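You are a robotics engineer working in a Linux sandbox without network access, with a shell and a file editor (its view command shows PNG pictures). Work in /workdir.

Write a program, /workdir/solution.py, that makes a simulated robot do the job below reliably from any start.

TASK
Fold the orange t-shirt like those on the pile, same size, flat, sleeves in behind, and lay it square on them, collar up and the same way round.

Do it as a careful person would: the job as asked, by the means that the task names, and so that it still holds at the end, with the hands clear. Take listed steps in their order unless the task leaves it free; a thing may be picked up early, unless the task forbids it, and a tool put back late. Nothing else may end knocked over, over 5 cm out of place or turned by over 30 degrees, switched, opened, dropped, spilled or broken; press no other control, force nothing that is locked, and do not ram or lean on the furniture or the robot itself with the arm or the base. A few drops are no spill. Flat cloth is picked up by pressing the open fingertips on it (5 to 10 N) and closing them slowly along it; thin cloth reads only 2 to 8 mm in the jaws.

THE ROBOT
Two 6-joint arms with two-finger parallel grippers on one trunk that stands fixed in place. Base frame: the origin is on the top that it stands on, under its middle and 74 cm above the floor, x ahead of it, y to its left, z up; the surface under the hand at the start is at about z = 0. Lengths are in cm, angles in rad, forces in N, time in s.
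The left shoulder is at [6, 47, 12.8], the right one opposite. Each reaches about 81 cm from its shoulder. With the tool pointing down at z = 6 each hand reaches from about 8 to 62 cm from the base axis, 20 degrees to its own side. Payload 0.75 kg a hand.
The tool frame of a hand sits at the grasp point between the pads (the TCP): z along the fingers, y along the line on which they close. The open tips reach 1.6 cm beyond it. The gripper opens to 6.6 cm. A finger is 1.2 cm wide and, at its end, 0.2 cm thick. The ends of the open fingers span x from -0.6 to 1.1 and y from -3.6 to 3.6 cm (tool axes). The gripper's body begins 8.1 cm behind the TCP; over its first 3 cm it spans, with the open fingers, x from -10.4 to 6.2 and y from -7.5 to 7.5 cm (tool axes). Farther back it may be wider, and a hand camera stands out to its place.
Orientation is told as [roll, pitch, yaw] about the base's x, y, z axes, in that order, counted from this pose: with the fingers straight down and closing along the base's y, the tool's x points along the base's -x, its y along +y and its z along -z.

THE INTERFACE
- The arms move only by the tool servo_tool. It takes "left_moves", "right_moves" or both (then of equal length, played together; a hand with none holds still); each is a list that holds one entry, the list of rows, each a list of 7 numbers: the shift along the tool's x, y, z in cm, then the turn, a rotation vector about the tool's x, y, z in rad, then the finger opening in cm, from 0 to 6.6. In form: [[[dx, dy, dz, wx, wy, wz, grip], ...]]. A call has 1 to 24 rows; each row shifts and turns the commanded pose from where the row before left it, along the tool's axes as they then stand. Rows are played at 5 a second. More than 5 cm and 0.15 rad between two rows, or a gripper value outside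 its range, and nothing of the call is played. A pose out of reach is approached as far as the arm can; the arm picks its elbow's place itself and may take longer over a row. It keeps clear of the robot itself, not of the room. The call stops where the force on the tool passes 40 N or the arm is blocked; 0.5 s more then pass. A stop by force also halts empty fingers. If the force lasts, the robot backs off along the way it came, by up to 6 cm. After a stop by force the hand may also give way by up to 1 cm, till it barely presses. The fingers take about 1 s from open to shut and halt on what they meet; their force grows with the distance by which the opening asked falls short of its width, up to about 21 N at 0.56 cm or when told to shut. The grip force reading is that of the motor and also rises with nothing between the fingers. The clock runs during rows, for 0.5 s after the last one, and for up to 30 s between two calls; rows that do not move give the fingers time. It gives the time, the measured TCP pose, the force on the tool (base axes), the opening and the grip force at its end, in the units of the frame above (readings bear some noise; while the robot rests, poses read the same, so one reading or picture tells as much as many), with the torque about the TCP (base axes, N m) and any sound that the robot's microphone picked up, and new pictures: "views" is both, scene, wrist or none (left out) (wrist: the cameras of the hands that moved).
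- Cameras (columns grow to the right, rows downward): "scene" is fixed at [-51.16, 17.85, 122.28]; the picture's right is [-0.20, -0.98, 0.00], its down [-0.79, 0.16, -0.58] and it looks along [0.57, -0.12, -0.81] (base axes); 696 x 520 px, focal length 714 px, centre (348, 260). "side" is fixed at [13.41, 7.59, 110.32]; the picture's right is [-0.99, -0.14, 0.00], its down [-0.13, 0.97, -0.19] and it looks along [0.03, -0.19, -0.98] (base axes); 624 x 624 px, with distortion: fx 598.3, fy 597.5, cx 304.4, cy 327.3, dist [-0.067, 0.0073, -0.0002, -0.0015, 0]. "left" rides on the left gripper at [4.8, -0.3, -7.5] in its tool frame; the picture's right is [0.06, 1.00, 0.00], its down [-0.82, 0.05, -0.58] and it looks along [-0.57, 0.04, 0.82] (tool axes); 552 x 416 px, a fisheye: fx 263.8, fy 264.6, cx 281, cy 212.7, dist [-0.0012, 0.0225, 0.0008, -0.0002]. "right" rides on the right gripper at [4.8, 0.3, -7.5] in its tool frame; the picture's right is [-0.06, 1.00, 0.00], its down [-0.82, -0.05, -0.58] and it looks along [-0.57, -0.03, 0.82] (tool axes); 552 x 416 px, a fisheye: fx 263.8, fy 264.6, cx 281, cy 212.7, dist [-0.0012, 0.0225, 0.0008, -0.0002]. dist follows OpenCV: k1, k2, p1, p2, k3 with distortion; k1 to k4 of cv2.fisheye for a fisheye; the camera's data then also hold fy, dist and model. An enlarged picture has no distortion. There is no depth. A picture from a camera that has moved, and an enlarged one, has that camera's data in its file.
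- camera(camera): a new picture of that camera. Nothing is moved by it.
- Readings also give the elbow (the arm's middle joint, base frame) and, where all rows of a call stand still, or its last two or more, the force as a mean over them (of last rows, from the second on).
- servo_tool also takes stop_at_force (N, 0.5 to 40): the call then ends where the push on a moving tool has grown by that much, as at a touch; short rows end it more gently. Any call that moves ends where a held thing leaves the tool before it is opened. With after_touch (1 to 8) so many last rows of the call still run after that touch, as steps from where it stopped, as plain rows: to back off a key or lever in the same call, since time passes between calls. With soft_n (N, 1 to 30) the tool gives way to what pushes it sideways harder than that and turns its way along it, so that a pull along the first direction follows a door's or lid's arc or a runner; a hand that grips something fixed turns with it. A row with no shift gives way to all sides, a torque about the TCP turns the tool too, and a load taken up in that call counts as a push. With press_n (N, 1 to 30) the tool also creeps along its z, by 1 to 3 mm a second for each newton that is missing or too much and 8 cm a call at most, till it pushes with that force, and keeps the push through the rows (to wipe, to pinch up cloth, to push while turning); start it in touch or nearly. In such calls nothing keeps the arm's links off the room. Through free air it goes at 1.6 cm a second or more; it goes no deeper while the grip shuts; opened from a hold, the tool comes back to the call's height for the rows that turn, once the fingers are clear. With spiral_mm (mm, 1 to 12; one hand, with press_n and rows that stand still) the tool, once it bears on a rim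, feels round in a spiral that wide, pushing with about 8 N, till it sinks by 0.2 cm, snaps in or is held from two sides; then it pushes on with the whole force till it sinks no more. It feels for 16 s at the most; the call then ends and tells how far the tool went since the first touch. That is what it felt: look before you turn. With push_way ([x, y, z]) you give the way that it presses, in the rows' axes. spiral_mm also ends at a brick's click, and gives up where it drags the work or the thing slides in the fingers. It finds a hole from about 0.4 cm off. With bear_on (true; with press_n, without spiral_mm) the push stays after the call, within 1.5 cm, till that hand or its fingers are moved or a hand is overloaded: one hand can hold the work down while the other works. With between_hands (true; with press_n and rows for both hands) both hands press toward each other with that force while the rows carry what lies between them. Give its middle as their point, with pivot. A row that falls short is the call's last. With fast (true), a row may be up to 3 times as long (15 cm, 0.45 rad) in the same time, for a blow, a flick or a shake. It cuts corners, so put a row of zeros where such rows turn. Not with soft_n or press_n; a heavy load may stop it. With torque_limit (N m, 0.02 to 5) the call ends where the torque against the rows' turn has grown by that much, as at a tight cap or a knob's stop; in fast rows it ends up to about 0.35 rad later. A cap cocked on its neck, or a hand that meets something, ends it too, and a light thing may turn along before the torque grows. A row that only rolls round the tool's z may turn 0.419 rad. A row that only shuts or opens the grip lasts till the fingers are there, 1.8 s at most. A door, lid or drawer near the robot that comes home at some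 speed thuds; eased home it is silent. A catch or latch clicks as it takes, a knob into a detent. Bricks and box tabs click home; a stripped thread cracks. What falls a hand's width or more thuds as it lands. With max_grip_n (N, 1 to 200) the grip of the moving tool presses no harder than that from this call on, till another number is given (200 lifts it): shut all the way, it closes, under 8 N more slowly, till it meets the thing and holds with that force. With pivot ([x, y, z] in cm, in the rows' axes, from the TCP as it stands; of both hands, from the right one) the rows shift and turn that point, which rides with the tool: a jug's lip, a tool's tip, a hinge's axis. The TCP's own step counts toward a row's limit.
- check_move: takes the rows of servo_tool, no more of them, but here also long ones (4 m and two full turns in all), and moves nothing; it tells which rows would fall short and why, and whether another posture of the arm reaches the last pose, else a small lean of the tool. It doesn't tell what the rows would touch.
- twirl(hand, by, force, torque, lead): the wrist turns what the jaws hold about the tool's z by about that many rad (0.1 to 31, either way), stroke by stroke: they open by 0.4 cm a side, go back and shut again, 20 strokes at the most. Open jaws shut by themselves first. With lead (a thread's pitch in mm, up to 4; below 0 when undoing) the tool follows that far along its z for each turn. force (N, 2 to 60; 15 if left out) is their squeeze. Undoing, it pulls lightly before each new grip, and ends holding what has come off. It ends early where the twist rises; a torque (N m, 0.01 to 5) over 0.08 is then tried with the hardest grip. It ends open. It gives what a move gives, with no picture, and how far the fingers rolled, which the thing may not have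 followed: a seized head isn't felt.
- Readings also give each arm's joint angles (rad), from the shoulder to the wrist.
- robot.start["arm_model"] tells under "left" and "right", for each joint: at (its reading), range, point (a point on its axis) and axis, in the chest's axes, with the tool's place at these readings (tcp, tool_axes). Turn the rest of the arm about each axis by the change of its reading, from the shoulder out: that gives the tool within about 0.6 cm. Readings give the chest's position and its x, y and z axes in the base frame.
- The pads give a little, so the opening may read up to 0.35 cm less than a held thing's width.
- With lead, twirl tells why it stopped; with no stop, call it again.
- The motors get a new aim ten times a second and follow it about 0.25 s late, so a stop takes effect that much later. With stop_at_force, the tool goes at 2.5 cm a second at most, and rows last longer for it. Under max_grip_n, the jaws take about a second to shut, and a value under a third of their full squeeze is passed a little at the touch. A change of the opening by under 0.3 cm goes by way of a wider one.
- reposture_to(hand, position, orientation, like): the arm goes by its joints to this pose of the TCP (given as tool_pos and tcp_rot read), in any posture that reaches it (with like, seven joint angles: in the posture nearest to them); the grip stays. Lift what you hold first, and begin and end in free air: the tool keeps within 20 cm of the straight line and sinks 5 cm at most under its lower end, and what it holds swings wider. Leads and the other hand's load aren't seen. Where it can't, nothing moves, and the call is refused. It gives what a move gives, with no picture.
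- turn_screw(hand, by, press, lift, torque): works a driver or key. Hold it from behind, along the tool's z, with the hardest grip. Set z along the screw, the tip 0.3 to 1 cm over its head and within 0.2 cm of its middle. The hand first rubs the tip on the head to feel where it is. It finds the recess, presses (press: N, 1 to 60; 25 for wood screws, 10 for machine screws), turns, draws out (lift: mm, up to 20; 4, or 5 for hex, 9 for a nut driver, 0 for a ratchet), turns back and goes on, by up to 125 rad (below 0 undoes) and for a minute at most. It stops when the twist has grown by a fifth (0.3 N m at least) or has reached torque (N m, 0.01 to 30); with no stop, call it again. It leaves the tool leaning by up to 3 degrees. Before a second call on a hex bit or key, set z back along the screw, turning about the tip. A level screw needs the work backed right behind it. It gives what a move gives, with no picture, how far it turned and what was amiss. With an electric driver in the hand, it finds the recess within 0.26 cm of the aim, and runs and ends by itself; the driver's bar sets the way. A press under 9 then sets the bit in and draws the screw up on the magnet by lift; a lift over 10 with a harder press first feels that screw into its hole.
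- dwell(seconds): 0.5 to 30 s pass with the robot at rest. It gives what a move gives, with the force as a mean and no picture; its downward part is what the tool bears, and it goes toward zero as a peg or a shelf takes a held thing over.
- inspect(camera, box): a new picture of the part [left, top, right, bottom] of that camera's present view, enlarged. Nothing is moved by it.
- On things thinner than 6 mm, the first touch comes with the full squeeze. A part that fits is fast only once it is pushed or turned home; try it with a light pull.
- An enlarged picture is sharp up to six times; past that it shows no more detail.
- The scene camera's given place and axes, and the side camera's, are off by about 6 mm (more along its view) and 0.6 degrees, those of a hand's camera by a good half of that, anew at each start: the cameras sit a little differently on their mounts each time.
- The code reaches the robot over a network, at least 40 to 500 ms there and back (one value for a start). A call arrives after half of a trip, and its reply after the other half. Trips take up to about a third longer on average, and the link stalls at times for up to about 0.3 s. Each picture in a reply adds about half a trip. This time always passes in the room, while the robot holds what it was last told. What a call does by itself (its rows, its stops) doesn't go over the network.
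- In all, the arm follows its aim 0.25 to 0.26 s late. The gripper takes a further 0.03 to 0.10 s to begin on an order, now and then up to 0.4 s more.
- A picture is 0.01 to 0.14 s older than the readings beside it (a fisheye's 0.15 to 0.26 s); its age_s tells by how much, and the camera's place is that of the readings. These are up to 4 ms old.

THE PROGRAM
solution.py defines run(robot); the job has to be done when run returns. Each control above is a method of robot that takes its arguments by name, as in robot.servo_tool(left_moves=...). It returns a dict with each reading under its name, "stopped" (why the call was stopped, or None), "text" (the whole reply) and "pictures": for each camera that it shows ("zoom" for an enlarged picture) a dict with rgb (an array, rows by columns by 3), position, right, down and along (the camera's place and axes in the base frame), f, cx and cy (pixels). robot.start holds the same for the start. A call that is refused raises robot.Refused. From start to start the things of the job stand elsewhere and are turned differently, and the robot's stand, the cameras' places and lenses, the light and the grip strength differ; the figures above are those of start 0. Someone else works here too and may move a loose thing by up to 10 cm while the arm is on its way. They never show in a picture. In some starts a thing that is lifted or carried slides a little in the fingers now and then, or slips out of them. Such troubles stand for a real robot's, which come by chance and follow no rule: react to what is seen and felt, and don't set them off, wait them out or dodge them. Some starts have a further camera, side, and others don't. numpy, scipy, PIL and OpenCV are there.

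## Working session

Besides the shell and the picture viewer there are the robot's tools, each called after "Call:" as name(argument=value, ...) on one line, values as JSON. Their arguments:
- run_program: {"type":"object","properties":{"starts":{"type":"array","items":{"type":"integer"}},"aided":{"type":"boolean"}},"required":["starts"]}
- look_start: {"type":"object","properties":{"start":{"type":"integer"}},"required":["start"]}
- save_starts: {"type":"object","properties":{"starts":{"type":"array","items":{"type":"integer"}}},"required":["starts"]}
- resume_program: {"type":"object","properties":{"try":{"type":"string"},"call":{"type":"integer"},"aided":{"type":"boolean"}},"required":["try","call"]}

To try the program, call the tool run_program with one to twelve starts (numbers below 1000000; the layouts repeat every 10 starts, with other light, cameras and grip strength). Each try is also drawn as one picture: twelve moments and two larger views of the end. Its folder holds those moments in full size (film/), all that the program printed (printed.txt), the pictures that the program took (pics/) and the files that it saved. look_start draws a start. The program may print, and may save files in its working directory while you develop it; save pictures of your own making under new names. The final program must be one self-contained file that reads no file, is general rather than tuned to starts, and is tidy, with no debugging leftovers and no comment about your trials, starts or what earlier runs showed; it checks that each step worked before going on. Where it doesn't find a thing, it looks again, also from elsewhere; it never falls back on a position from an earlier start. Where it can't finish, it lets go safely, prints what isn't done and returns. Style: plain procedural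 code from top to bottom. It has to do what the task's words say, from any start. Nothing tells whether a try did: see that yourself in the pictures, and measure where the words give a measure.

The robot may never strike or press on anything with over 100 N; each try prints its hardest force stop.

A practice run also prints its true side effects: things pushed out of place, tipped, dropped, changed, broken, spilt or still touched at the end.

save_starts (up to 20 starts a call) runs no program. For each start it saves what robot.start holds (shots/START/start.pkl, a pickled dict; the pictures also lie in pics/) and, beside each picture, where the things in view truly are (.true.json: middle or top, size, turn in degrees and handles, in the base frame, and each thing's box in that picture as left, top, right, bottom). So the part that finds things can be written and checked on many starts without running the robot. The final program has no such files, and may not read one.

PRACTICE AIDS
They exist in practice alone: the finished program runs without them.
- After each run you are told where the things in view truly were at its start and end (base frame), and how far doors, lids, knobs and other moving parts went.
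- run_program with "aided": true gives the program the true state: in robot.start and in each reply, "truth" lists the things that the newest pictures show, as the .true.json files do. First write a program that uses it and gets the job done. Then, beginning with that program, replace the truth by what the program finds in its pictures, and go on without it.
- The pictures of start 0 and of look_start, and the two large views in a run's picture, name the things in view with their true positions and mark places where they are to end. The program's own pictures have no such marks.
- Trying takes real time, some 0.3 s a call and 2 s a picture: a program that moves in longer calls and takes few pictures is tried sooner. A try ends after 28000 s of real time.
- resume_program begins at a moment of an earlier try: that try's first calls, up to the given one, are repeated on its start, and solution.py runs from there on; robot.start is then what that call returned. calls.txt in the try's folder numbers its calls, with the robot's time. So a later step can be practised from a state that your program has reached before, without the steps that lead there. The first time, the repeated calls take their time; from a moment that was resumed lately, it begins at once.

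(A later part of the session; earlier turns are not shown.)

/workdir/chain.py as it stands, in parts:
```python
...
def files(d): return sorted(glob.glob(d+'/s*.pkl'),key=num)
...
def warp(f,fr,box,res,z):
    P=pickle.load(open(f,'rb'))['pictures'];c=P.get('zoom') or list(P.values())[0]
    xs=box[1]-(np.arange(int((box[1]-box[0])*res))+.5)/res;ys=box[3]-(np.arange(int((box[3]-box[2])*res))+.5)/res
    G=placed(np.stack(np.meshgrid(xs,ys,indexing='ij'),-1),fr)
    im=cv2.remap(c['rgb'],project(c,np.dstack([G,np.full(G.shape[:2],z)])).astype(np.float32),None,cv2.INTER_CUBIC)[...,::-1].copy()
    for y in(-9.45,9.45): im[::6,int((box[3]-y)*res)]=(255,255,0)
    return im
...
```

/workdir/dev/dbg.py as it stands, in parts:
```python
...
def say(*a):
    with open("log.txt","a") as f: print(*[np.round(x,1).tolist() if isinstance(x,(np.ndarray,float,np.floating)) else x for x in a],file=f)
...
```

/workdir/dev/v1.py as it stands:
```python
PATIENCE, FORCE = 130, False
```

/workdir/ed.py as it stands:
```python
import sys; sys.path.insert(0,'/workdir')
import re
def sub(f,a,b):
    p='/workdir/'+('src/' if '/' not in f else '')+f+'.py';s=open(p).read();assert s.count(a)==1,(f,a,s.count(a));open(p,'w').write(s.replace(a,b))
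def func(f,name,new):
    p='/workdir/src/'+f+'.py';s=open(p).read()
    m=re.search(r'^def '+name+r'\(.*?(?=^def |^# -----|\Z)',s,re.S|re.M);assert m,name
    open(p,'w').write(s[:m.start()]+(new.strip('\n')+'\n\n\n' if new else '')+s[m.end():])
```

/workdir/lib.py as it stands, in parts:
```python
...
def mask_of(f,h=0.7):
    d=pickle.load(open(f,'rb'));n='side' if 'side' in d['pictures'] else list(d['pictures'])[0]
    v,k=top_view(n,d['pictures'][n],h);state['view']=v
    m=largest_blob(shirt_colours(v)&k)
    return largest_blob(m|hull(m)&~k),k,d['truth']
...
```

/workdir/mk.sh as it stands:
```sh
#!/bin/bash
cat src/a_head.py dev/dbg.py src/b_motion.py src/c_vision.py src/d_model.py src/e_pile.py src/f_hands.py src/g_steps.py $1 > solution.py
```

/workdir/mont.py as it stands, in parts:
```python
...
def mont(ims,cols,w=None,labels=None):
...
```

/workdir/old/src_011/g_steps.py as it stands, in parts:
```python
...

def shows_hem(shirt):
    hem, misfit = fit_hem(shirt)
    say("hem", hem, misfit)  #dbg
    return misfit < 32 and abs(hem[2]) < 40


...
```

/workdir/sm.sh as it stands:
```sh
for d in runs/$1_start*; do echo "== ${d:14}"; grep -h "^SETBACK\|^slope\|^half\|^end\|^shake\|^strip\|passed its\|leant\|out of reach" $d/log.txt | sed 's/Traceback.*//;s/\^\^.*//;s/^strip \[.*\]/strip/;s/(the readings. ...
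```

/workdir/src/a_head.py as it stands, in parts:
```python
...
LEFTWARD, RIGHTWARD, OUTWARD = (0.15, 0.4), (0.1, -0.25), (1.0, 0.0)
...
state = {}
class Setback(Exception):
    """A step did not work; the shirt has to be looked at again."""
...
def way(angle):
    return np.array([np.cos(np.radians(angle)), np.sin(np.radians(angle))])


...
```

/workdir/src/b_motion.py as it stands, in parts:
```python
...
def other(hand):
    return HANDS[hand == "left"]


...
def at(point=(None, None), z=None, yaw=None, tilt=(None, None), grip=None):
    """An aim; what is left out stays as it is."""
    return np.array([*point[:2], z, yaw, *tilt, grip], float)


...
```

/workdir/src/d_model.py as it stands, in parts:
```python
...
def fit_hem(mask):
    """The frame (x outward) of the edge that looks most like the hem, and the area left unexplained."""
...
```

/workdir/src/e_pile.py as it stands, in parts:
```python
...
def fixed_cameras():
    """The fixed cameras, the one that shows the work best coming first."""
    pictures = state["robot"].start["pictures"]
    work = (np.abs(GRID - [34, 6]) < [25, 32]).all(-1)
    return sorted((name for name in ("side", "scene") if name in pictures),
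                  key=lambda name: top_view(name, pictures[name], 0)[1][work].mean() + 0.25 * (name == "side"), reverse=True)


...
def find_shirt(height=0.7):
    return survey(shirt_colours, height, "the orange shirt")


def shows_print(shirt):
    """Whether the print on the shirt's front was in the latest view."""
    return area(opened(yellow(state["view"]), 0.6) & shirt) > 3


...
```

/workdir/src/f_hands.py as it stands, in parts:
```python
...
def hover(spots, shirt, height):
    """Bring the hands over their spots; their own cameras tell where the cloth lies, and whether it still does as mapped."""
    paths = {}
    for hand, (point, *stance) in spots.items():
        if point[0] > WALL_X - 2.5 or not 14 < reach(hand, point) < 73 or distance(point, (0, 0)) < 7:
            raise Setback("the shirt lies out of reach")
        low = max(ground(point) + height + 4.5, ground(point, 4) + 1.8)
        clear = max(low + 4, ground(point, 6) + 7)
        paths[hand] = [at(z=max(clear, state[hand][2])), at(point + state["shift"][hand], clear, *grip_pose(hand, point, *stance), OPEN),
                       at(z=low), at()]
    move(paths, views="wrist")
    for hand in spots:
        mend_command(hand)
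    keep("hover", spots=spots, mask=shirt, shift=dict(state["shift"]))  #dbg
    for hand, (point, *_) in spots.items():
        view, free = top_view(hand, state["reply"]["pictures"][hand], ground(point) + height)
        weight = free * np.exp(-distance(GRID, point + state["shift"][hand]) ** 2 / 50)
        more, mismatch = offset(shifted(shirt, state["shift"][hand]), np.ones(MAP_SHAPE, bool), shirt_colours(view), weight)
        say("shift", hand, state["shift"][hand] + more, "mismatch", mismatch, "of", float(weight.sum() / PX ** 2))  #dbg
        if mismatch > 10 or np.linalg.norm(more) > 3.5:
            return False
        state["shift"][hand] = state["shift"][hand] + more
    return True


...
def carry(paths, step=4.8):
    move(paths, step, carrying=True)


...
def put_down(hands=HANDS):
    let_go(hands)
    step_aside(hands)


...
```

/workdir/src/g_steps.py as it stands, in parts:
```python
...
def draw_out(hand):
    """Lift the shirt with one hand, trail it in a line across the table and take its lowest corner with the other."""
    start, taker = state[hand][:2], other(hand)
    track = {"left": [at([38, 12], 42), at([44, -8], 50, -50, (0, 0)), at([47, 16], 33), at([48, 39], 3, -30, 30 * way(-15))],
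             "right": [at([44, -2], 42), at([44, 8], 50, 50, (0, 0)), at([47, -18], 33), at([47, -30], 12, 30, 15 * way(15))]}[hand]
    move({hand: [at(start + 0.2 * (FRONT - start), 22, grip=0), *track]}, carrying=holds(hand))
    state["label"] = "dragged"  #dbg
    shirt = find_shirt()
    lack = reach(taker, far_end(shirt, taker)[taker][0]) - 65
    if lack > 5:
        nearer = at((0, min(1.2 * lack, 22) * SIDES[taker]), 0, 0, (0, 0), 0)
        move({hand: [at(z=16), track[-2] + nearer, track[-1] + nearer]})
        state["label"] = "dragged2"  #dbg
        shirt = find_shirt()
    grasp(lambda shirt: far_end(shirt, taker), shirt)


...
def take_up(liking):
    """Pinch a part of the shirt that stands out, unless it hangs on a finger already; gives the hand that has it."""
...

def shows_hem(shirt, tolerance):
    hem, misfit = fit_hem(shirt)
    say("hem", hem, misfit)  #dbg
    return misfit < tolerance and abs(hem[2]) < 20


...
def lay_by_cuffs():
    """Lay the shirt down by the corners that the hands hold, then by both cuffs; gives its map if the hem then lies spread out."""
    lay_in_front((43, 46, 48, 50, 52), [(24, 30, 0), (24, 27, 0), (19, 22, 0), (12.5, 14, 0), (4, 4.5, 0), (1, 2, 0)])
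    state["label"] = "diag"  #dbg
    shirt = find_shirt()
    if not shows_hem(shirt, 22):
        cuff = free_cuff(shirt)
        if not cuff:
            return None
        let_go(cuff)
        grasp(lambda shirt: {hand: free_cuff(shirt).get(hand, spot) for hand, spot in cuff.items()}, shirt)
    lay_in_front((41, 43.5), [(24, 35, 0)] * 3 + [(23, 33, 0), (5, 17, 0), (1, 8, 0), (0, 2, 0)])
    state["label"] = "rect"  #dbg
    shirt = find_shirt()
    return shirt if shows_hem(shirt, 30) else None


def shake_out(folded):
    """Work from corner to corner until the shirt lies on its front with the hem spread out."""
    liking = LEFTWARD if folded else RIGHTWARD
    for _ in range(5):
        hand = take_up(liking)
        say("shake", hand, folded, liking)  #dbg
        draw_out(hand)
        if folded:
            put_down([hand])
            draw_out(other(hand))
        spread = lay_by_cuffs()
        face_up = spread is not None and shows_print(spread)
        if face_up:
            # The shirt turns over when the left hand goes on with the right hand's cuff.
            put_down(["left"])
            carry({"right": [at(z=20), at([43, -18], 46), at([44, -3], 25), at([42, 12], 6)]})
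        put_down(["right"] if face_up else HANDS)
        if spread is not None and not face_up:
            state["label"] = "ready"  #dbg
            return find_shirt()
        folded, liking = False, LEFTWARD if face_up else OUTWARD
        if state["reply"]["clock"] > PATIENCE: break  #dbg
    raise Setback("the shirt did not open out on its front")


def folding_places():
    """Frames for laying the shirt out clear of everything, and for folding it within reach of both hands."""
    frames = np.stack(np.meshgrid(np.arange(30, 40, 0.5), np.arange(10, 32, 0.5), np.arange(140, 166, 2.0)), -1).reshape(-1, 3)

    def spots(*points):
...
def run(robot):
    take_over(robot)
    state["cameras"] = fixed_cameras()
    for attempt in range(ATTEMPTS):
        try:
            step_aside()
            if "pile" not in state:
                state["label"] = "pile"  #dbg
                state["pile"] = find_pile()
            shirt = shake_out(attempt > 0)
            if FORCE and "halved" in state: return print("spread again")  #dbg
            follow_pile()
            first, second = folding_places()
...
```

View /workdir/v/a.png

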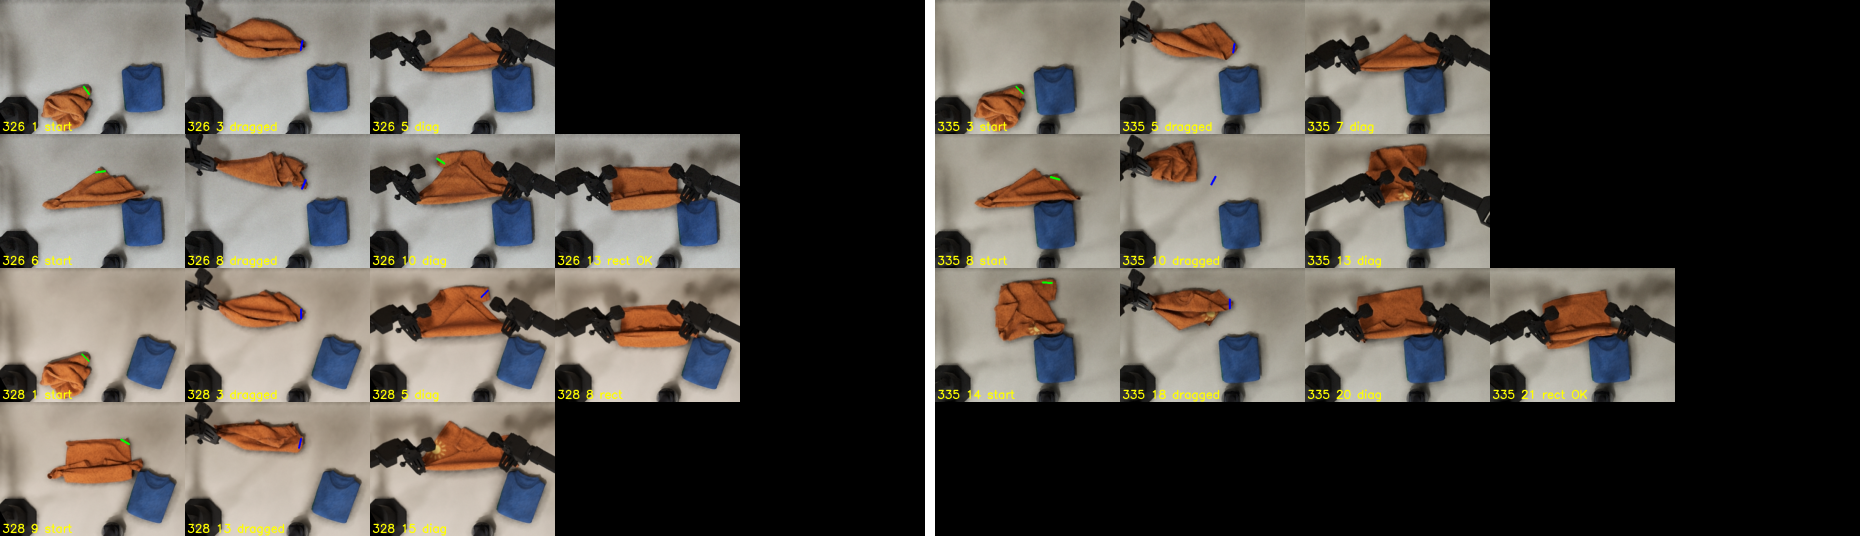

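```bash
cd /workdir; cp -r src old/src_029; python - <<'E'
from ed import *
sub('g_steps','at([47, 16], 33), at([48, 39], 3, -30, 30 * way(-15))','at([47, 20], 33), at([48, 46], 3, -30, 30 * way(-15))')
sub('g_steps','min(1.2 * lack, 22)','min(1.2 * lack, 26)')
sub('g_steps','''then by both cuffs; gives its map if the hem then lies spread out."""''','''then by both cuffs; tells whether the second cuff showed."""''')
sub('g_steps','''        if not cuff:
            return None
''','''        if not cuff:
            return False
''')
sub('g_steps','''    shirt = find_shirt()
    return shirt if shows_hem(shirt, 30) else None
''','''    return True
''')
func('g_steps','shake_out','''
def shake_out(folded):
    """Work from corner to corner until the shirt lies on its front with the hem spread out."""
    liking = LEFTWARD if folded else RIGHTWARD
    for _ in range(5):
        hand = take_up(liking)
        say("shake", hand, folded, liking)  #dbg
        draw_out(hand)
        if folded:
            put_down([hand])
            draw_out(other(hand))
        folded, liking = False, OUTWARD
        if not lay_by_cuffs():
            put_down()
        elif shows_print(find_shirt()):
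            # The shirt turns over when the left hand goes on with the right hand's cuff.
            put_down(["left"])
            carry({"right": [at(z=20), at([43, -18], 46), at([44, -3], 25), at([42, 12], 6)]})
            put_down(["right"])
            liking = LEFTWARD
        else:
            put_down()
            state["label"] = "ready"  #dbg
            shirt = find_shirt()
            if shows_hem(shirt, 30):
                return shirt
        if state["reply"]["clock"] > PATIENCE: break  #dbg
    raise Setback("the shirt did not open out on its front")
''')
sub('g_steps','''    state["cameras"] = fixed_cameras()
''','''    state["cameras"] = fixed_cameras()
    if NOSIDE: state["cameras"] = ["scene"]  #dbg
''')
E
echo 'PATIENCE, FORCE, NOSIDE = 160, False, START >= 350' > dev/v1.py; ./mk.sh dev/v1.py; python3 fake.py 3; python3 fake.py 7; grep -h "CLOSE\|FAR" /tmp/f/x_start[37]/log.txt
python - <<'E'
from chain import *
for f in sorted(glob.glob('runs/0[12][879]_start*/s*_ready.pkl')):
    m,_,_=mask_of(f);h,mis=fit_hem(m);print(f[14:22],'%.0f/%.0f'%(mis,h[2]),end=' | ')
m,_,_=mask_of('runs/029_start328/s09_start.pkl');print(fit_hem(m))
E
```

```text
The orange shirt lies folded on the pile.
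ok 183.4 s cpu 4.277139964
The orange shirt lies folded on the pile.
ok 188.6 s cpu 4.131158698
300/s13_ 14/4 | 300/s49_ 8/-12 | 301/s08_ 8/6 | 302/s08_ 3/8 | 302/s41_ 5/0 | 303/s15_ 1/8 | 304/s08_ 2/2 | 305/s09_ 8/2 | 305/s57_ 10/0 | 306/s08_ 7/2 | 306/s41_ 14/-10 | 307/s10_ 7/10 | 307/s49_ 6/6 | 308/s08_ 3/8 | 309/s08_ 8/-2 | 309/s57_ 7/2 | 310/s20_ 8/16 | 311/s08_ 12/0 | 320/s08_ 4/2 | 321/s08_ 2/6 | 322/s10_ 3/4 | 323/s08_ 8/4 | 324/s09_ 3/4 | 325/s11_ 17/12 | 326/s15_ 1/0 | 327/s08_ 0/0 | 329/s10_ 7/2 | 335/s22_ 4/12 | 337/s08_ 4/10 | (array([44.01784432,  7.23541126,  2.        ]), np.float64(8.319999999999993))
```

```bash
cd /workdir; python - <<'E'
from ed import *
sub('g_steps','shows_hem(shirt, 30)','shows_hem(shirt)')
sub('g_steps','shows_hem(shirt, 22)','shows_hem(shirt)')
sub('g_steps','shows_hem(shirt, tolerance)','shows_hem(shirt)')
sub('g_steps','misfit < tolerance and abs(hem[2]) < 20','misfit < 23 and abs(hem[2]) < 20')
E
./mk.sh dev/v1.py; python3 fake.py 3
```

```text
The orange shirt lies folded on the pile.
ok 183.4 s cpu 4.031949933
```

Call:
run_program(starts=[340,341,342,343,344,345,347,348,351,355,356,359])

```text
start 340: the program ran to its end; ended at 243 s after 108 calls; force stops 0; side effects: none; picture: runs/030_start340/film.png
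truly, at the start (base frame, cm): orange t-shirt middle [11.1, 21.4, 2.6], its own corners (two of the hem, then the upper outer ends) [[12.9, 20.7, 0.1], [9.5, 26.5, 0.1], [7.3, 30.1, 0.5], [17.8, 14.1, 0.1]], the middle of its top edge [11.1, 32.9, 0.1], 24% lying open; wool dryer ball middle [51.4, -43.0, 3.3], turned -94.0 degrees
truly, at the end (base frame, cm): orange t-shirt middle [20.4, -9.0, 5.4], its own corners (two of the hem, then the upper outer ends) [[25.2, -2.9, 4.8], [29.3, -9.6, 5.5], [22.2, -8.7, 4.6], [20.1, -4.4, 4.9]], the middle of its top edge [30.4, -4.9, 4.3], 28% lying open; shirt basket middle [25.4, 72.0, 3.8], turned 0.0 degrees; wool dryer ball middle [51.4, -43.0, 3.3], turned -94.0 degrees; folded blue t-shirt middle [21.4, -9.1, 3.1], turned -64.0 degrees; wool dryer ball middle [50.4, 73.0, 3.3], turned -93.0 degrees; folded teal t-shirt middle [22.1, -8.6, 1.0], turned -66.0 degrees
The orange shirt lies folded on the pile.

start 341: the program ran to its end; ended at 164 s after 76 calls; force stops 0; side effects: none; picture: runs/030_start341/film.png
truly, at the start (base frame, cm): orange t-shirt middle [11.1, 21.4, 2.6], its own corners (two of the hem, then the upper outer ends) [[12.9, 20.7, 0.1], [9.5, 26.5, 0.1], [7.3, 30.1, 0.5], [17.8, 14.1, 0.1]], the middle of its top edge [11.1, 32.9, 0.1], 24% lying open; wool dryer ball middle [51.4, -43.0, 3.3], turned -94.0 degrees; folded blue t-shirt middle [22.7, -12.1, 3.1], turned -59.0 degrees; folded teal t-shirt middle [23.3, -11.6, 1.0], turned -62.0 degrees
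truly, at the end (base frame, cm): orange t-shirt middle [36.2, 8.3, 1.5], its own corners (two of the hem, then the upper outer ends) [[29.9, 35.9, 1.1], [45.5, 14.2, 1.3], [36.8, -14.1, 1.1], [47.2, 12.2, 0.5]], the middle of its top edge [38.2, -7.5, 0.2], 44% lying open; shirt basket middle [25.4, 72.0, 3.8], turned 0.0 degrees; wool dryer ball middle [51.4, -43.0, 3.3], turned -94.0 degrees; folded blue t-shirt middle [22.7, -12.1, 3.1], turned -59.0 degrees; folded teal t-shirt middle [23.3, -11.6, 1.0], turned -62.0 degrees; wool dryer ball middle [50.4, 73.0, 3.3], turned -93.0 degrees
Not done: the orange shirt does not lie neatly folded on the pile, because the shirt did not open out on its front.

start 342: the program ran to its end; ended at 287 s after 132 calls; force stops 0; side effects: none; picture: runs/030_start342/film.png
truly, at the start (base frame, cm): orange t-shirt middle [11.1, 21.4, 2.6], its own corners (two of the hem, then the upper outer ends) [[12.9, 20.7, 0.1], [9.5, 26.5, 0.1], [7.3, 30.1, 0.5], [17.8, 14.1, 0.1]], the middle of its top edge [11.1, 32.9, 0.1], 24% lying open; wool dryer ball middle [51.4, -43.0, 3.3], turned -94.0 degrees; shirt basket middle [25.4, 72.0, 3.8], turned 0.0 degrees; folded blue t-shirt middle [18.6, -14.0, 3.1], turned -95.0 degrees; folded teal t-shirt middle [19.6, -14.2, 1.0], turned -98.0 degrees
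truly, at the end (base frame, cm): orange t-shirt middle [17.9, -13.8, 5.6], its own corners (two of the hem, then the upper outer ends) [[27.3, -10.5, 5.2], [24.4, -15.7, 6.5], [22.7, -13.7, 5.0], [17.7, -6.9, 5.0]], the middle of its top edge [28.5, -14.3, 4.3], 27% lying open; shirt basket middle [25.4, 72.0, 3.8], turned 0.0 degrees; wool dryer ball middle [51.4, -43.0, 3.3], turned -94.0 degrees; folded blue t-shirt middle [18.6, -14.0, 3.1], turned -95.0 degrees; folded teal t-shirt middle [19.6, -14.2, 1.0], turned -98.0 degrees; wool dryer ball middle [50.4, 73.0, 3.3], turned -93.0 degrees
The orange shirt lies folded on the pile.

start 343: the program ran to its end; ended at 271 s after 105 calls; force stops 0; side effects: none; picture: runs/030_start343/film.png
truly, at the start (base frame, cm): orange t-shirt middle [11.1, 21.4, 2.6], its own corners (two of the hem, then the upper outer ends) [[12.9, 20.7, 0.1], [9.5, 26.5, 0.1], [7.3, 30.1, 0.5], [17.8, 14.1, 0.1]], the middle of its top edge [11.1, 32.9, 0.1], 24% lying open; wool dryer ball middle [51.4, -43.0, 3.3], turned -94.0 degrees; folded blue t-shirt middle [20.0, -15.9, 3.1], turned -109.0 degrees; folded teal t-shirt middle [20.9, -15.7, 1.0], turned -111.0 degrees; shirt basket middle [25.4, 72.0, 3.8], turned 0.0 degrees
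truly, at the end (base frame, cm): orange t-shirt middle [19.9, -14.9, 5.5], its own corners (two of the hem, then the upper outer ends) [[27.3, -14.5, 5.5], [23.5, -19.3, 5.7], [22.9, -14.9, 4.7], [26.1, -10.6, 5.4]], the middle of its top edge [31.6, -17.9, 4.1], 27% lying open; shirt basket middle [25.4, 72.0, 3.8], turned 0.0 degrees; wool dryer ball middle [51.4, -43.0, 3.3], turned -94.0 degrees; folded blue t-shirt middle [20.0, -15.9, 3.1], turned -109.0 degrees; folded teal t-shirt middle [20.9, -15.7, 1.0], turned -111.0 degrees; wool dryer ball middle [50.4, 73.0, 3.3], turned -93.0 degrees
The orange shirt lies folded on the pile.

start 344: the program ran to its end; ended at 221 s after 101 calls; force stops 0; side effects: none; picture: runs/030_start344/film.png
truly, at the start (base frame, cm): orange t-shirt middle [11.1, 21.4, 2.6], its own corners (two of the hem, then the upper outer ends) [[12.9, 20.7, 0.1], [9.5, 26.5, 0.1], [7.3, 30.1, 0.5], [17.8, 14.1, 0.1]], the middle of its top edge [11.1, 32.9, 0.1], 24% lying open; wool dryer ball middle [51.4, -43.0, 3.3], turned -94.0 degrees; folded blue t-shirt middle [16.3, -16.0, 3.1], turned -95.0 degrees; folded teal t-shirt middle [17.3, -16.2, 1.0], turned -98.0 degrees
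truly, at the end (base frame, cm): orange t-shirt middle [15.7, -15.5, 5.7], its own corners (two of the hem, then the upper outer ends) [[22.6, -13.2, 5.7], [19.1, -19.0, 5.3], [19.8, -22.3, 6.2], [16.3, -12.8, 4.8]], the middle of its top edge [27.7, -15.9, 4.2], 28% lying open; shirt basket middle [25.4, 72.0, 3.8], turned 0.0 degrees; wool dryer ball middle [51.4, -43.0, 3.3], turned -94.0 degrees; folded blue t-shirt middle [16.3, -16.0, 3.1], turned -95.0 degrees; folded teal t-shirt middle [17.3, -16.2, 1.0], turned -98.0 degrees; wool dryer ball middle [50.4, 73.0, 3.3], turned -93.0 degrees
The orange shirt lies folded on the pile.

start 345: the program ran to its end; ended at 306 s after 131 calls; force stops 0; side effects: none; picture: runs/030_start345/film.png
truly, at the start (base frame, cm): orange t-shirt middle [11.1, 21.4, 2.6], its own corners (two of the hem, then the upper outer ends) [[12.9, 20.7, 0.1], [9.5, 26.5, 0.1], [7.3, 30.1, 0.5], [17.8, 14.1, 0.1]], the middle of its top edge [11.1, 32.9, 0.1], 24% lying open; wool dryer ball middle [51.4, -43.0, 3.3], turned -94.0 degrees; shirt basket middle [25.4, 72.0, 3.8], turned 0.0 degrees
truly, at the end (base frame, cm): orange t-shirt middle [19.0, -2.3, 5.4], its own corners (two of the hem, then the upper outer ends) [[27.2, 4.9, 4.5], [26.1, -6.9, 6.0], [24.0, -9.3, 5.2], [24.7, 0.4, 5.4]], the middle of its top edge [29.8, -0.7, 4.5], 30% lying open; shirt basket middle [25.4, 72.0, 3.8], turned 0.0 degrees; wool dryer ball middle [51.4, -43.0, 3.3], turned -94.0 degrees; wool dryer ball middle [50.4, 73.0, 3.3], turned -93.0 degrees; folded blue t-shirt middle [18.8, -3.5, 3.1], turned -85.0 degrees
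Not done: the orange shirt does not lie neatly folded on the pile, because the fold came loose on the way to the pile.

start 347: the program ran to its end; ended at 266 s after 104 calls; force stops 0; side effects: none; picture: runs/030_start347/film.png
truly, at the start (base frame, cm): orange t-shirt middle [11.1, 21.4, 2.6], its own corners (two of the hem, then the upper outer ends) [[12.9, 20.7, 0.1], [9.5, 26.5, 0.1], [7.3, 30.1, 0.5], [17.8, 14.1, 0.1]], the middle of its top edge [11.1, 32.9, 0.1], 24% lying open; wool dryer ball middle [51.4, -43.0, 3.3], turned -94.0 degrees; shirt basket middle [25.4, 72.0, 3.8], turned 0.0 degrees
truly, at the end (base frame, cm): orange t-shirt middle [21.5, -2.8, 5.4], its own corners (two of the hem, then the upper outer ends) [[25.5, 2.9, 5.1], [27.6, -4.9, 4.7], [28.3, -7.7, 5.2], [27.1, -2.0, 4.3]], the middle of its top edge [33.9, -0.8, 4.1], 31% lying open; shirt basket middle [25.4, 72.0, 3.8], turned 0.0 degrees; wool dryer ball middle [51.4, -43.0, 3.3], turned -94.0 degrees; folded blue t-shirt middle [22.3, -2.6, 3.1], turned -79.0 degrees
The orange shirt lies folded on the pile.

start 348: the program ran to its end; ended at 213 s after 96 calls; force stops 0; side effects: none; picture: runs/030_start348/film.png
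truly, at the start (base frame, cm): orange t-shirt middle [11.1, 21.4, 2.6], its own corners (two of the hem, then the upper outer ends) [[12.9, 20.7, 0.1], [9.5, 26.5, 0.1], [7.3, 30.1, 0.5], [17.8, 14.1, 0.1]], the middle of its top edge [11.1, 32.9, 0.1], 24% lying open; wool dryer ball middle [51.4, -43.0, 3.3], turned -94.0 degrees; folded blue t-shirt middle [17.0, -17.8, 3.1], turned -109.0 degrees; shirt basket middle [25.4, 72.0, 3.8], turned 0.0 degrees; folded teal t-shirt middle [17.9, -17.6, 1.0], turned -111.0 degrees
truly, at the end (base frame, cm): orange t-shirt middle [17.0, -17.3, 5.6], its own corners (two of the hem, then the upper outer ends) [[24.3, -16.5, 5.9], [21.1, -22.7, 5.5], [17.4, -21.2, 5.7], [21.1, -18.9, 5.5]], the middle of its top edge [27.7, -20.0, 4.3], 28% lying open; shirt basket middle [25.4, 72.0, 3.8], turned 0.0 degrees; wool dryer ball middle [51.4, -43.0, 3.3], turned -94.0 degrees; folded blue t-shirt middle [17.0, -17.8, 3.1], turned -109.0 degrees; folded teal t-shirt middle [17.9, -17.6, 1.0], turned -111.0 degrees; wool dryer ball middle [50.4, 73.0, 3.3], turned -93.0 degrees
The orange shirt lies folded on the pile.

start 351: the program ran to its end; ended at 225 s after 99 calls; force stops 0; side effects: none; picture: runs/030_start351/film.png
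truly, at the start (base frame, cm): orange t-shirt middle [11.1, 21.4, 2.6], its own corners (two of the hem, then the upper outer ends) [[12.9, 20.7, 0.1], [9.5, 26.5, 0.1], [7.3, 30.1, 0.5], [17.8, 14.1, 0.1]], the middle of its top edge [11.1, 32.9, 0.1], 24% lying open; wool dryer ball middle [51.4, -43.0, 3.3], turned -94.0 degrees; shirt basket middle [25.4, 72.0, 3.8], turned 0.0 degrees; wool dryer ball middle [50.4, 73.0, 3.3], turned -93.0 degrees; folded blue t-shirt middle [22.7, -12.1, 3.1], turned -59.0 degrees; folded teal t-shirt middle [23.3, -11.6, 1.0], turned -62.0 degrees
truly, at the end (base frame, cm): orange t-shirt middle [37.8, 12.1, 0.9], its own corners (two of the hem, then the upper outer ends) [[31.7, -13.5, 6.1], [47.5, 8.7, 1.7], [31.3, 29.3, 2.1], [50.9, -0.1, 0.1]], the middle of its top edge [48.6, 24.2, 0.2], 58% lying open; shirt basket middle [25.4, 72.0, 3.8], turned 0.0 degrees; wool dryer ball middle [51.4, -43.0, 3.3], turned -94.0 degrees; folded blue t-shirt middle [22.7, -12.1, 3.1], turned -59.0 degrees; folded teal t-shirt middle [23.3, -11.6, 1.0], turned -62.0 degrees; wool dryer ball middle [50.4, 73.0, 3.3], turned -93.0 degrees
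Not done: the orange shirt does not lie neatly folded on the pile, because the shirt did not open out on its front.

start 355: the program ran to its end; ended at 294 s after 109 calls; force stops 0; side effects: none; picture: runs/030_start355/film.png
truly, at the start (base frame, cm): orange t-shirt middle [11.1, 21.4, 2.6], its own corners (two of the hem, then the upper outer ends) [[12.9, 20.7, 0.1], [9.5, 26.5, 0.1], [7.3, 30.1, 0.5], [17.8, 14.1, 0.1]], the middle of its top edge [11.1, 32.9, 0.1], 24% lying open; wool dryer ball middle [51.4, -43.0, 3.3], turned -94.0 degrees; shirt basket middle [25.4, 72.0, 3.8], turned 0.0 degrees
truly, at the end (base frame, cm): orange t-shirt middle [18.1, -4.0, 5.4], its own corners (two of the hem, then the upper outer ends) [[25.2, 1.3, 5.6], [24.4, -10.0, 6.1], [22.8, -4.4, 4.8], [21.6, 0.3, 4.8]], the middle of its top edge [28.6, -3.4, 4.3], 29% lying open; shirt basket middle [25.4, 72.0, 3.8], turned 0.0 degrees; wool dryer ball middle [51.4, -43.0, 3.3], turned -94.0 degrees; folded blue t-shirt middle [18.8, -3.5, 3.1], turned -85.0 degrees
Not done: the orange shirt does not lie neatly folded on the pile, because the fold came loose on the way to the pile.

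start 356: the program ran to its end; ended at 223 s after 110 calls; force stops 0; side effects: none; picture: runs/030_start356/film.png
truly, at the start (base frame, cm): orange t-shirt middle [11.1, 21.4, 2.6], its own corners (two of the hem, then the upper outer ends) [[12.9, 20.7, 0.1], [9.5, 26.5, 0.1], [7.3, 30.1, 0.5], [17.8, 14.1, 0.1]], the middle of its top edge [11.1, 32.9, 0.1], 24% lying open; wool dryer ball middle [51.4, -43.0, 3.3], turned -94.0 degrees; shirt basket middle [25.4, 72.0, 3.8], turned 0.0 degrees; folded blue t-shirt middle [19.9, -13.7, 3.1], turned -85.0 degrees; folded teal t-shirt middle [21.2, -12.9, 1.0], turned -88.0 degrees; wool dryer ball middle [50.4, 73.0, 3.3], turned -93.0 degrees
truly, at the end (base frame, cm): orange t-shirt middle [18.6, -13.2, 5.5], its own corners (two of the hem, then the upper outer ends) [[25.2, -8.0, 5.6], [26.6, -13.2, 5.1], [18.0, -11.1, 5.3], [21.9, -11.2, 4.8]], the middle of its top edge [29.0, -13.5, 4.3], 28% lying open; shirt basket middle [25.4, 72.0, 3.8], turned 0.0 degrees; wool dryer ball middle [51.4, -43.0, 3.3], turned -94.0 degrees; folded blue t-shirt middle [19.9, -13.6, 3.1], turned -85.0 degrees; folded teal t-shirt middle [21.2, -12.9, 1.0], turned -88.0 degrees; wool dryer ball middle [50.4, 73.0, 3.3], turned -93.0 degrees
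The orange shirt lies folded on the pile.

start 359: the program ran to its end; ended at 233 s after 105 calls; force stops 0; side effects: none; picture: runs/030_start359/film.png
truly, at the start (base frame, cm): orange t-shirt middle [11.1, 21.4, 2.6], its own corners (two of the hem, then the upper outer ends) [[12.9, 20.7, 0.1], [9.5, 26.5, 0.1], [7.3, 30.1, 0.5], [17.8, 14.1, 0.1]], the middle of its top edge [11.1, 32.9, 0.1], 24% lying open; wool dryer ball middle [51.4, -43.0, 3.3], turned -94.0 degrees; folded blue t-shirt middle [20.3, -12.7, 3.1], turned -100.0 degrees; folded teal t-shirt middle [21.3, -12.9, 1.0], turned -103.0 degrees
truly, at the end (base frame, cm): orange t-shirt middle [19.5, -12.7, 5.6], its own corners (two of the hem, then the upper outer ends) [[28.8, -10.9, 5.1], [25.2, -23.0, 4.7], [23.0, -15.7, 4.8], [22.2, -8.2, 5.0]], the middle of its top edge [29.9, -15.4, 4.3], 27% lying open; shirt basket middle [25.4, 72.0, 3.8], turned 0.0 degrees; wool dryer ball middle [51.4, -43.0, 3.3], turned -94.0 degrees; folded blue t-shirt middle [20.3, -12.7, 3.1], turned -100.0 degrees; folded teal t-shirt middle [21.3, -12.9, 1.0], turned -103.0 degrees; wool dryer ball middle [50.4, 73.0, 3.3], turned -93.0 degrees
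The orange shirt lies folded on the pile.
```

```bash
cd /workdir; bash sm.sh 030 150; python3 chain.py 030 0 12; cp v/a.png v/b.png; python3 rs2.py 030 0 14
```

```text
== 340
shake left False (0.1, -0.25);strip 1.2 0.9;slope 0.1;slope -4.7;half [46.0, 11.8, -17.9] 23.4 18.9 fill 87.9;end [0.2, 0.1] 1.4 22.6 19.6 fill 90.8 edges [[0.4, 0.7], [-0.1, 0.1]] collar -0.8;
== 341
shake left False (0.1, -0.25);shake left False (1.0, 0.0);shake left False (1.0, 0.0);SETBACK the shirt did not open out on its front ;
== 342
shake left False (0.1, -0.25);shake left False (1.0, 0.0);strip 0.5 1.1;slope -3.5;slope -1.6;half [43.7, 4.0, -27.9] 21.9 18.7 fill 85.8;end [0.2, 0.1] 0.8 22.1 19.6 fill 87.8 edges [[-0.1, 0.6], [-0.6, 0.3]] collar 0.2;
== 343
shake left False (0.1, -0.25);strip -0.1 0.6;slope -3.4;slope -1.7;half [43.6, 2.9, -31.2] 23.4 20.9 fill 84.5;end [0.9, 0.6] -0.0 23.1 18.2 fill 90.0 edges [[1.2, 0.3], [-0.6, -0.8]] collar 1.1;
== 344
shake left False (0.1, -0.25);strip 0.7 0.8;slope -1.9;slope -2.1;half [45.3, 2.3, -31.6] 23.5 18.7 fill 83.9;end [0.5, 0.7] 3.7 23.1 18.2 fill 90.2 edges [[1.1, 0.8], [-0.2, -1.1]] collar -0.7;
== 345
shake left False (0.1, -0.25);shake left False (1.0, 0.0);strip -0.4 -0.2;slope 1.0;slope 4.5;half [44.6, 12.7, -26.6] 22.4 20.4 fill 86.2;end [0.7, 1.7] -0.3 22.9 22.2 fill 85.8 edges [[0.9, 3.4], [-0.4, 0.1]] collar -0.1;SETBACK the fold came loose on the way to the pile ;
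== 347
shake left False (0.1, -0.25);  TEXT ['left hand out of reach, approached as far as the arm can: row 8 (row 8: joint 5 at its end (1 is at the shoulder); short by 0.5 cm and 0.017 ;strip -0.0 1.0;slope 1.2;slope -0.9;half [47.0, 15.9, -16.1] 24.9 19.1 fill 84.1;end [0.4, 0.2] -1.5 24.9 19.3 fill 90.0 edges [[1.5, 0.4], [0.6, 0.2]] collar -0.8;
== 348
shake left False (0.1, -0.25);strip -0.5 0.5;slope -2.9;slope -4.8;half [42.0, 3.8, -29.7] 21.9 18.4 fill 87.1;end [0.9, 0.2] 1.3 22.6 19.5 fill 88.2 edges [[1.1, 0.8], [-1.0, -0.0]] collar 1.0;
== 351
shake left False (0.1, -0.25);shake left False (1.0, 0.0);shake left False (1.0, 0.0);shake left False (1.0, 0.0);SETBACK the shirt did not open out on its front ;
== 355
shake left False (0.1, -0.25);strip -1.3 -1.1;slope 0.2;slope 1.1;half [45.9, 14.5, -22.5] 23.0 18.5 fill 89.0;end [0.2, -0.2] -3.4 22.5 21.4 fill 87.0 edges [[0.2, 0.6], [-0.2, 1.9]] collar -1.1;SETBACK the fold came loose on the way to the pile ;
== 356
shake left False (0.1, -0.25);strip 1.2 0.8;slope 2.8;slope -5.0;half [44.6, 9.2, -22.9] 22.9 18.2 fill 84.0;end [-0.3, 0.6] -0.5 22.9 19.6 fill 86.3 edges [[0.0, 0.9], [0.6, -0.1]] collar -0.1;
== 359
shake left False (0.1, -0.25);strip 0.1 0.5;slope -2.9;slope 4.2;half [43.3, 10.6, -24.6] 22.4 18.5 fill 81.8;end [0.1, -0.4] -2.2 21.9 19.4 fill 89.0 edges [[0.2, -0.1], [-0.1, 0.9]] collar 1.6;
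11
```

View /workdir/v/b.png

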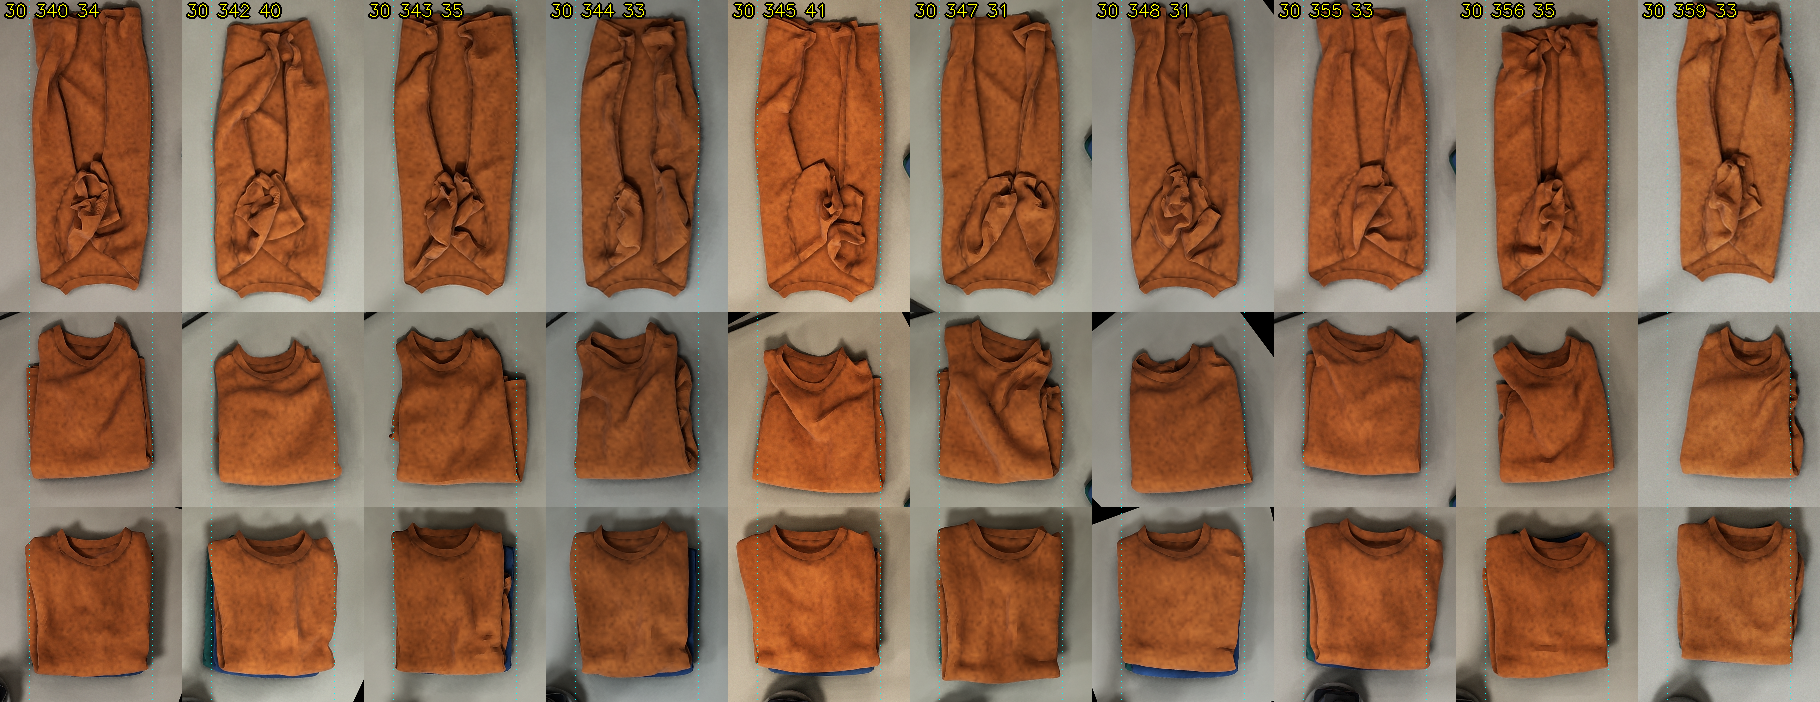

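View /workdir/v/a.png

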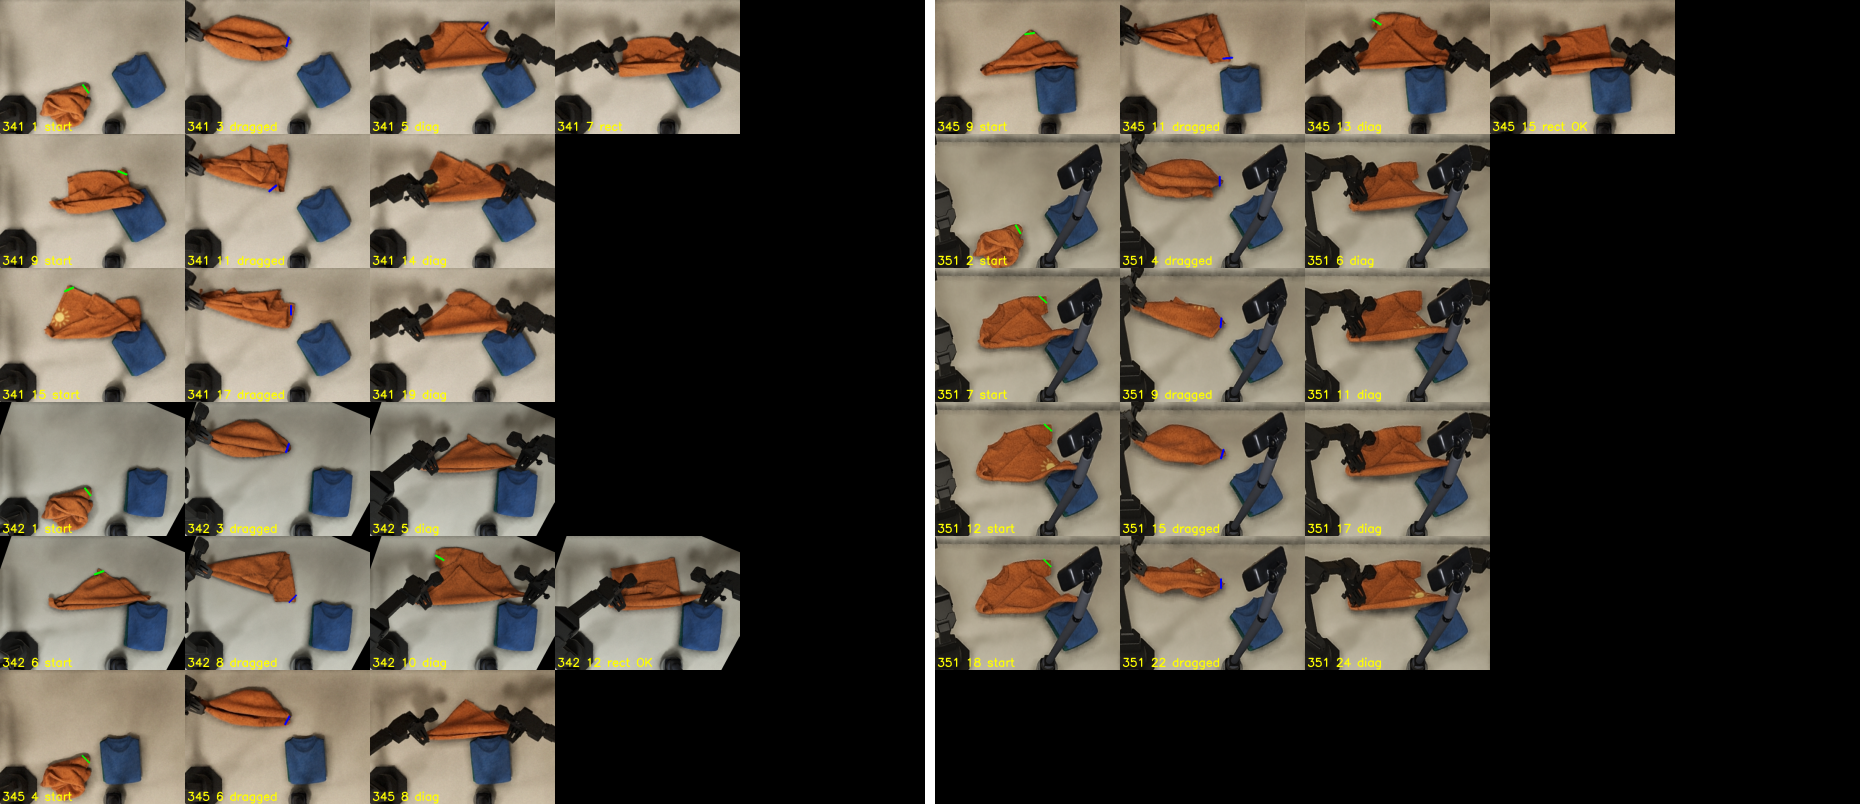

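```bash
cd /workdir; grep -h "^cuff" runs/030_start{35?,341}/log.txt; python - <<'E'
from chain import *
ims=[];Ls=[]
for d in ['027_start300','027_start303','029_start326','029_start335','030_start342','030_start345','030_start341','030_start340']:
    F=files('runs/'+d);a=next(f for f in F if 'dragged' in f);b=next(f for f in F if 'diag' in f)
    hv=[f for f in F[:F.index(b)] if 'hover' in f][-1]
    s=F[F.index(b)+1] if 'start' in os.path.basename(F[F.index(b)+1]) else b
    w=pickle.load(open(hv,'rb'))['pictures']['right']['rgb'][...,::-1]
    ims.append(np.vstack([warp(a,np.array([46,18,0.]),(-13,13,-28,28),8,1),cv2.resize(w[60:360,52:500],(448,300)),warp(s,np.array([38,7,0.]),(-13,13,-28,28),8,1)]));Ls.append(d)
cv2.imwrite('v/a.png',mont(ims,4,None,Ls))
E
```

```text
cuff [24.9, 10.9, 47.1] 137.9 97.0
cuff [29.1, 5.5, -12.5] 120.3 146.2
cuff [28.6, 7.4, 10.9] 101.8 147.7
cuff [27.4, 10.7, 43.8] 53.9 108.8
cuff [31.8, 9.5, 45.9] 45.9 196.8
cuff [31.8, 9.5, 45.9] 45.9 196.8
cuff [31.2, 11.4, 46.3] 40.8 200.4
cuff [31.2, 11.4, 46.3] 40.8 200.4
cuff [28.2, 9.3, 44.8] 23.4 130.3
cuff [28.2, 9.3, 44.8] 23.4 130.3
cuff [31.0, 9.0, 45.4] 60.8 158.7
cuff [31.0, 9.0, 45.4] 60.8 158.7
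cuff [30.7, 8.5, 94.6] 44.3 146.6
cuff [28.4, 11.0, -60.6] 44.0 88.6
```

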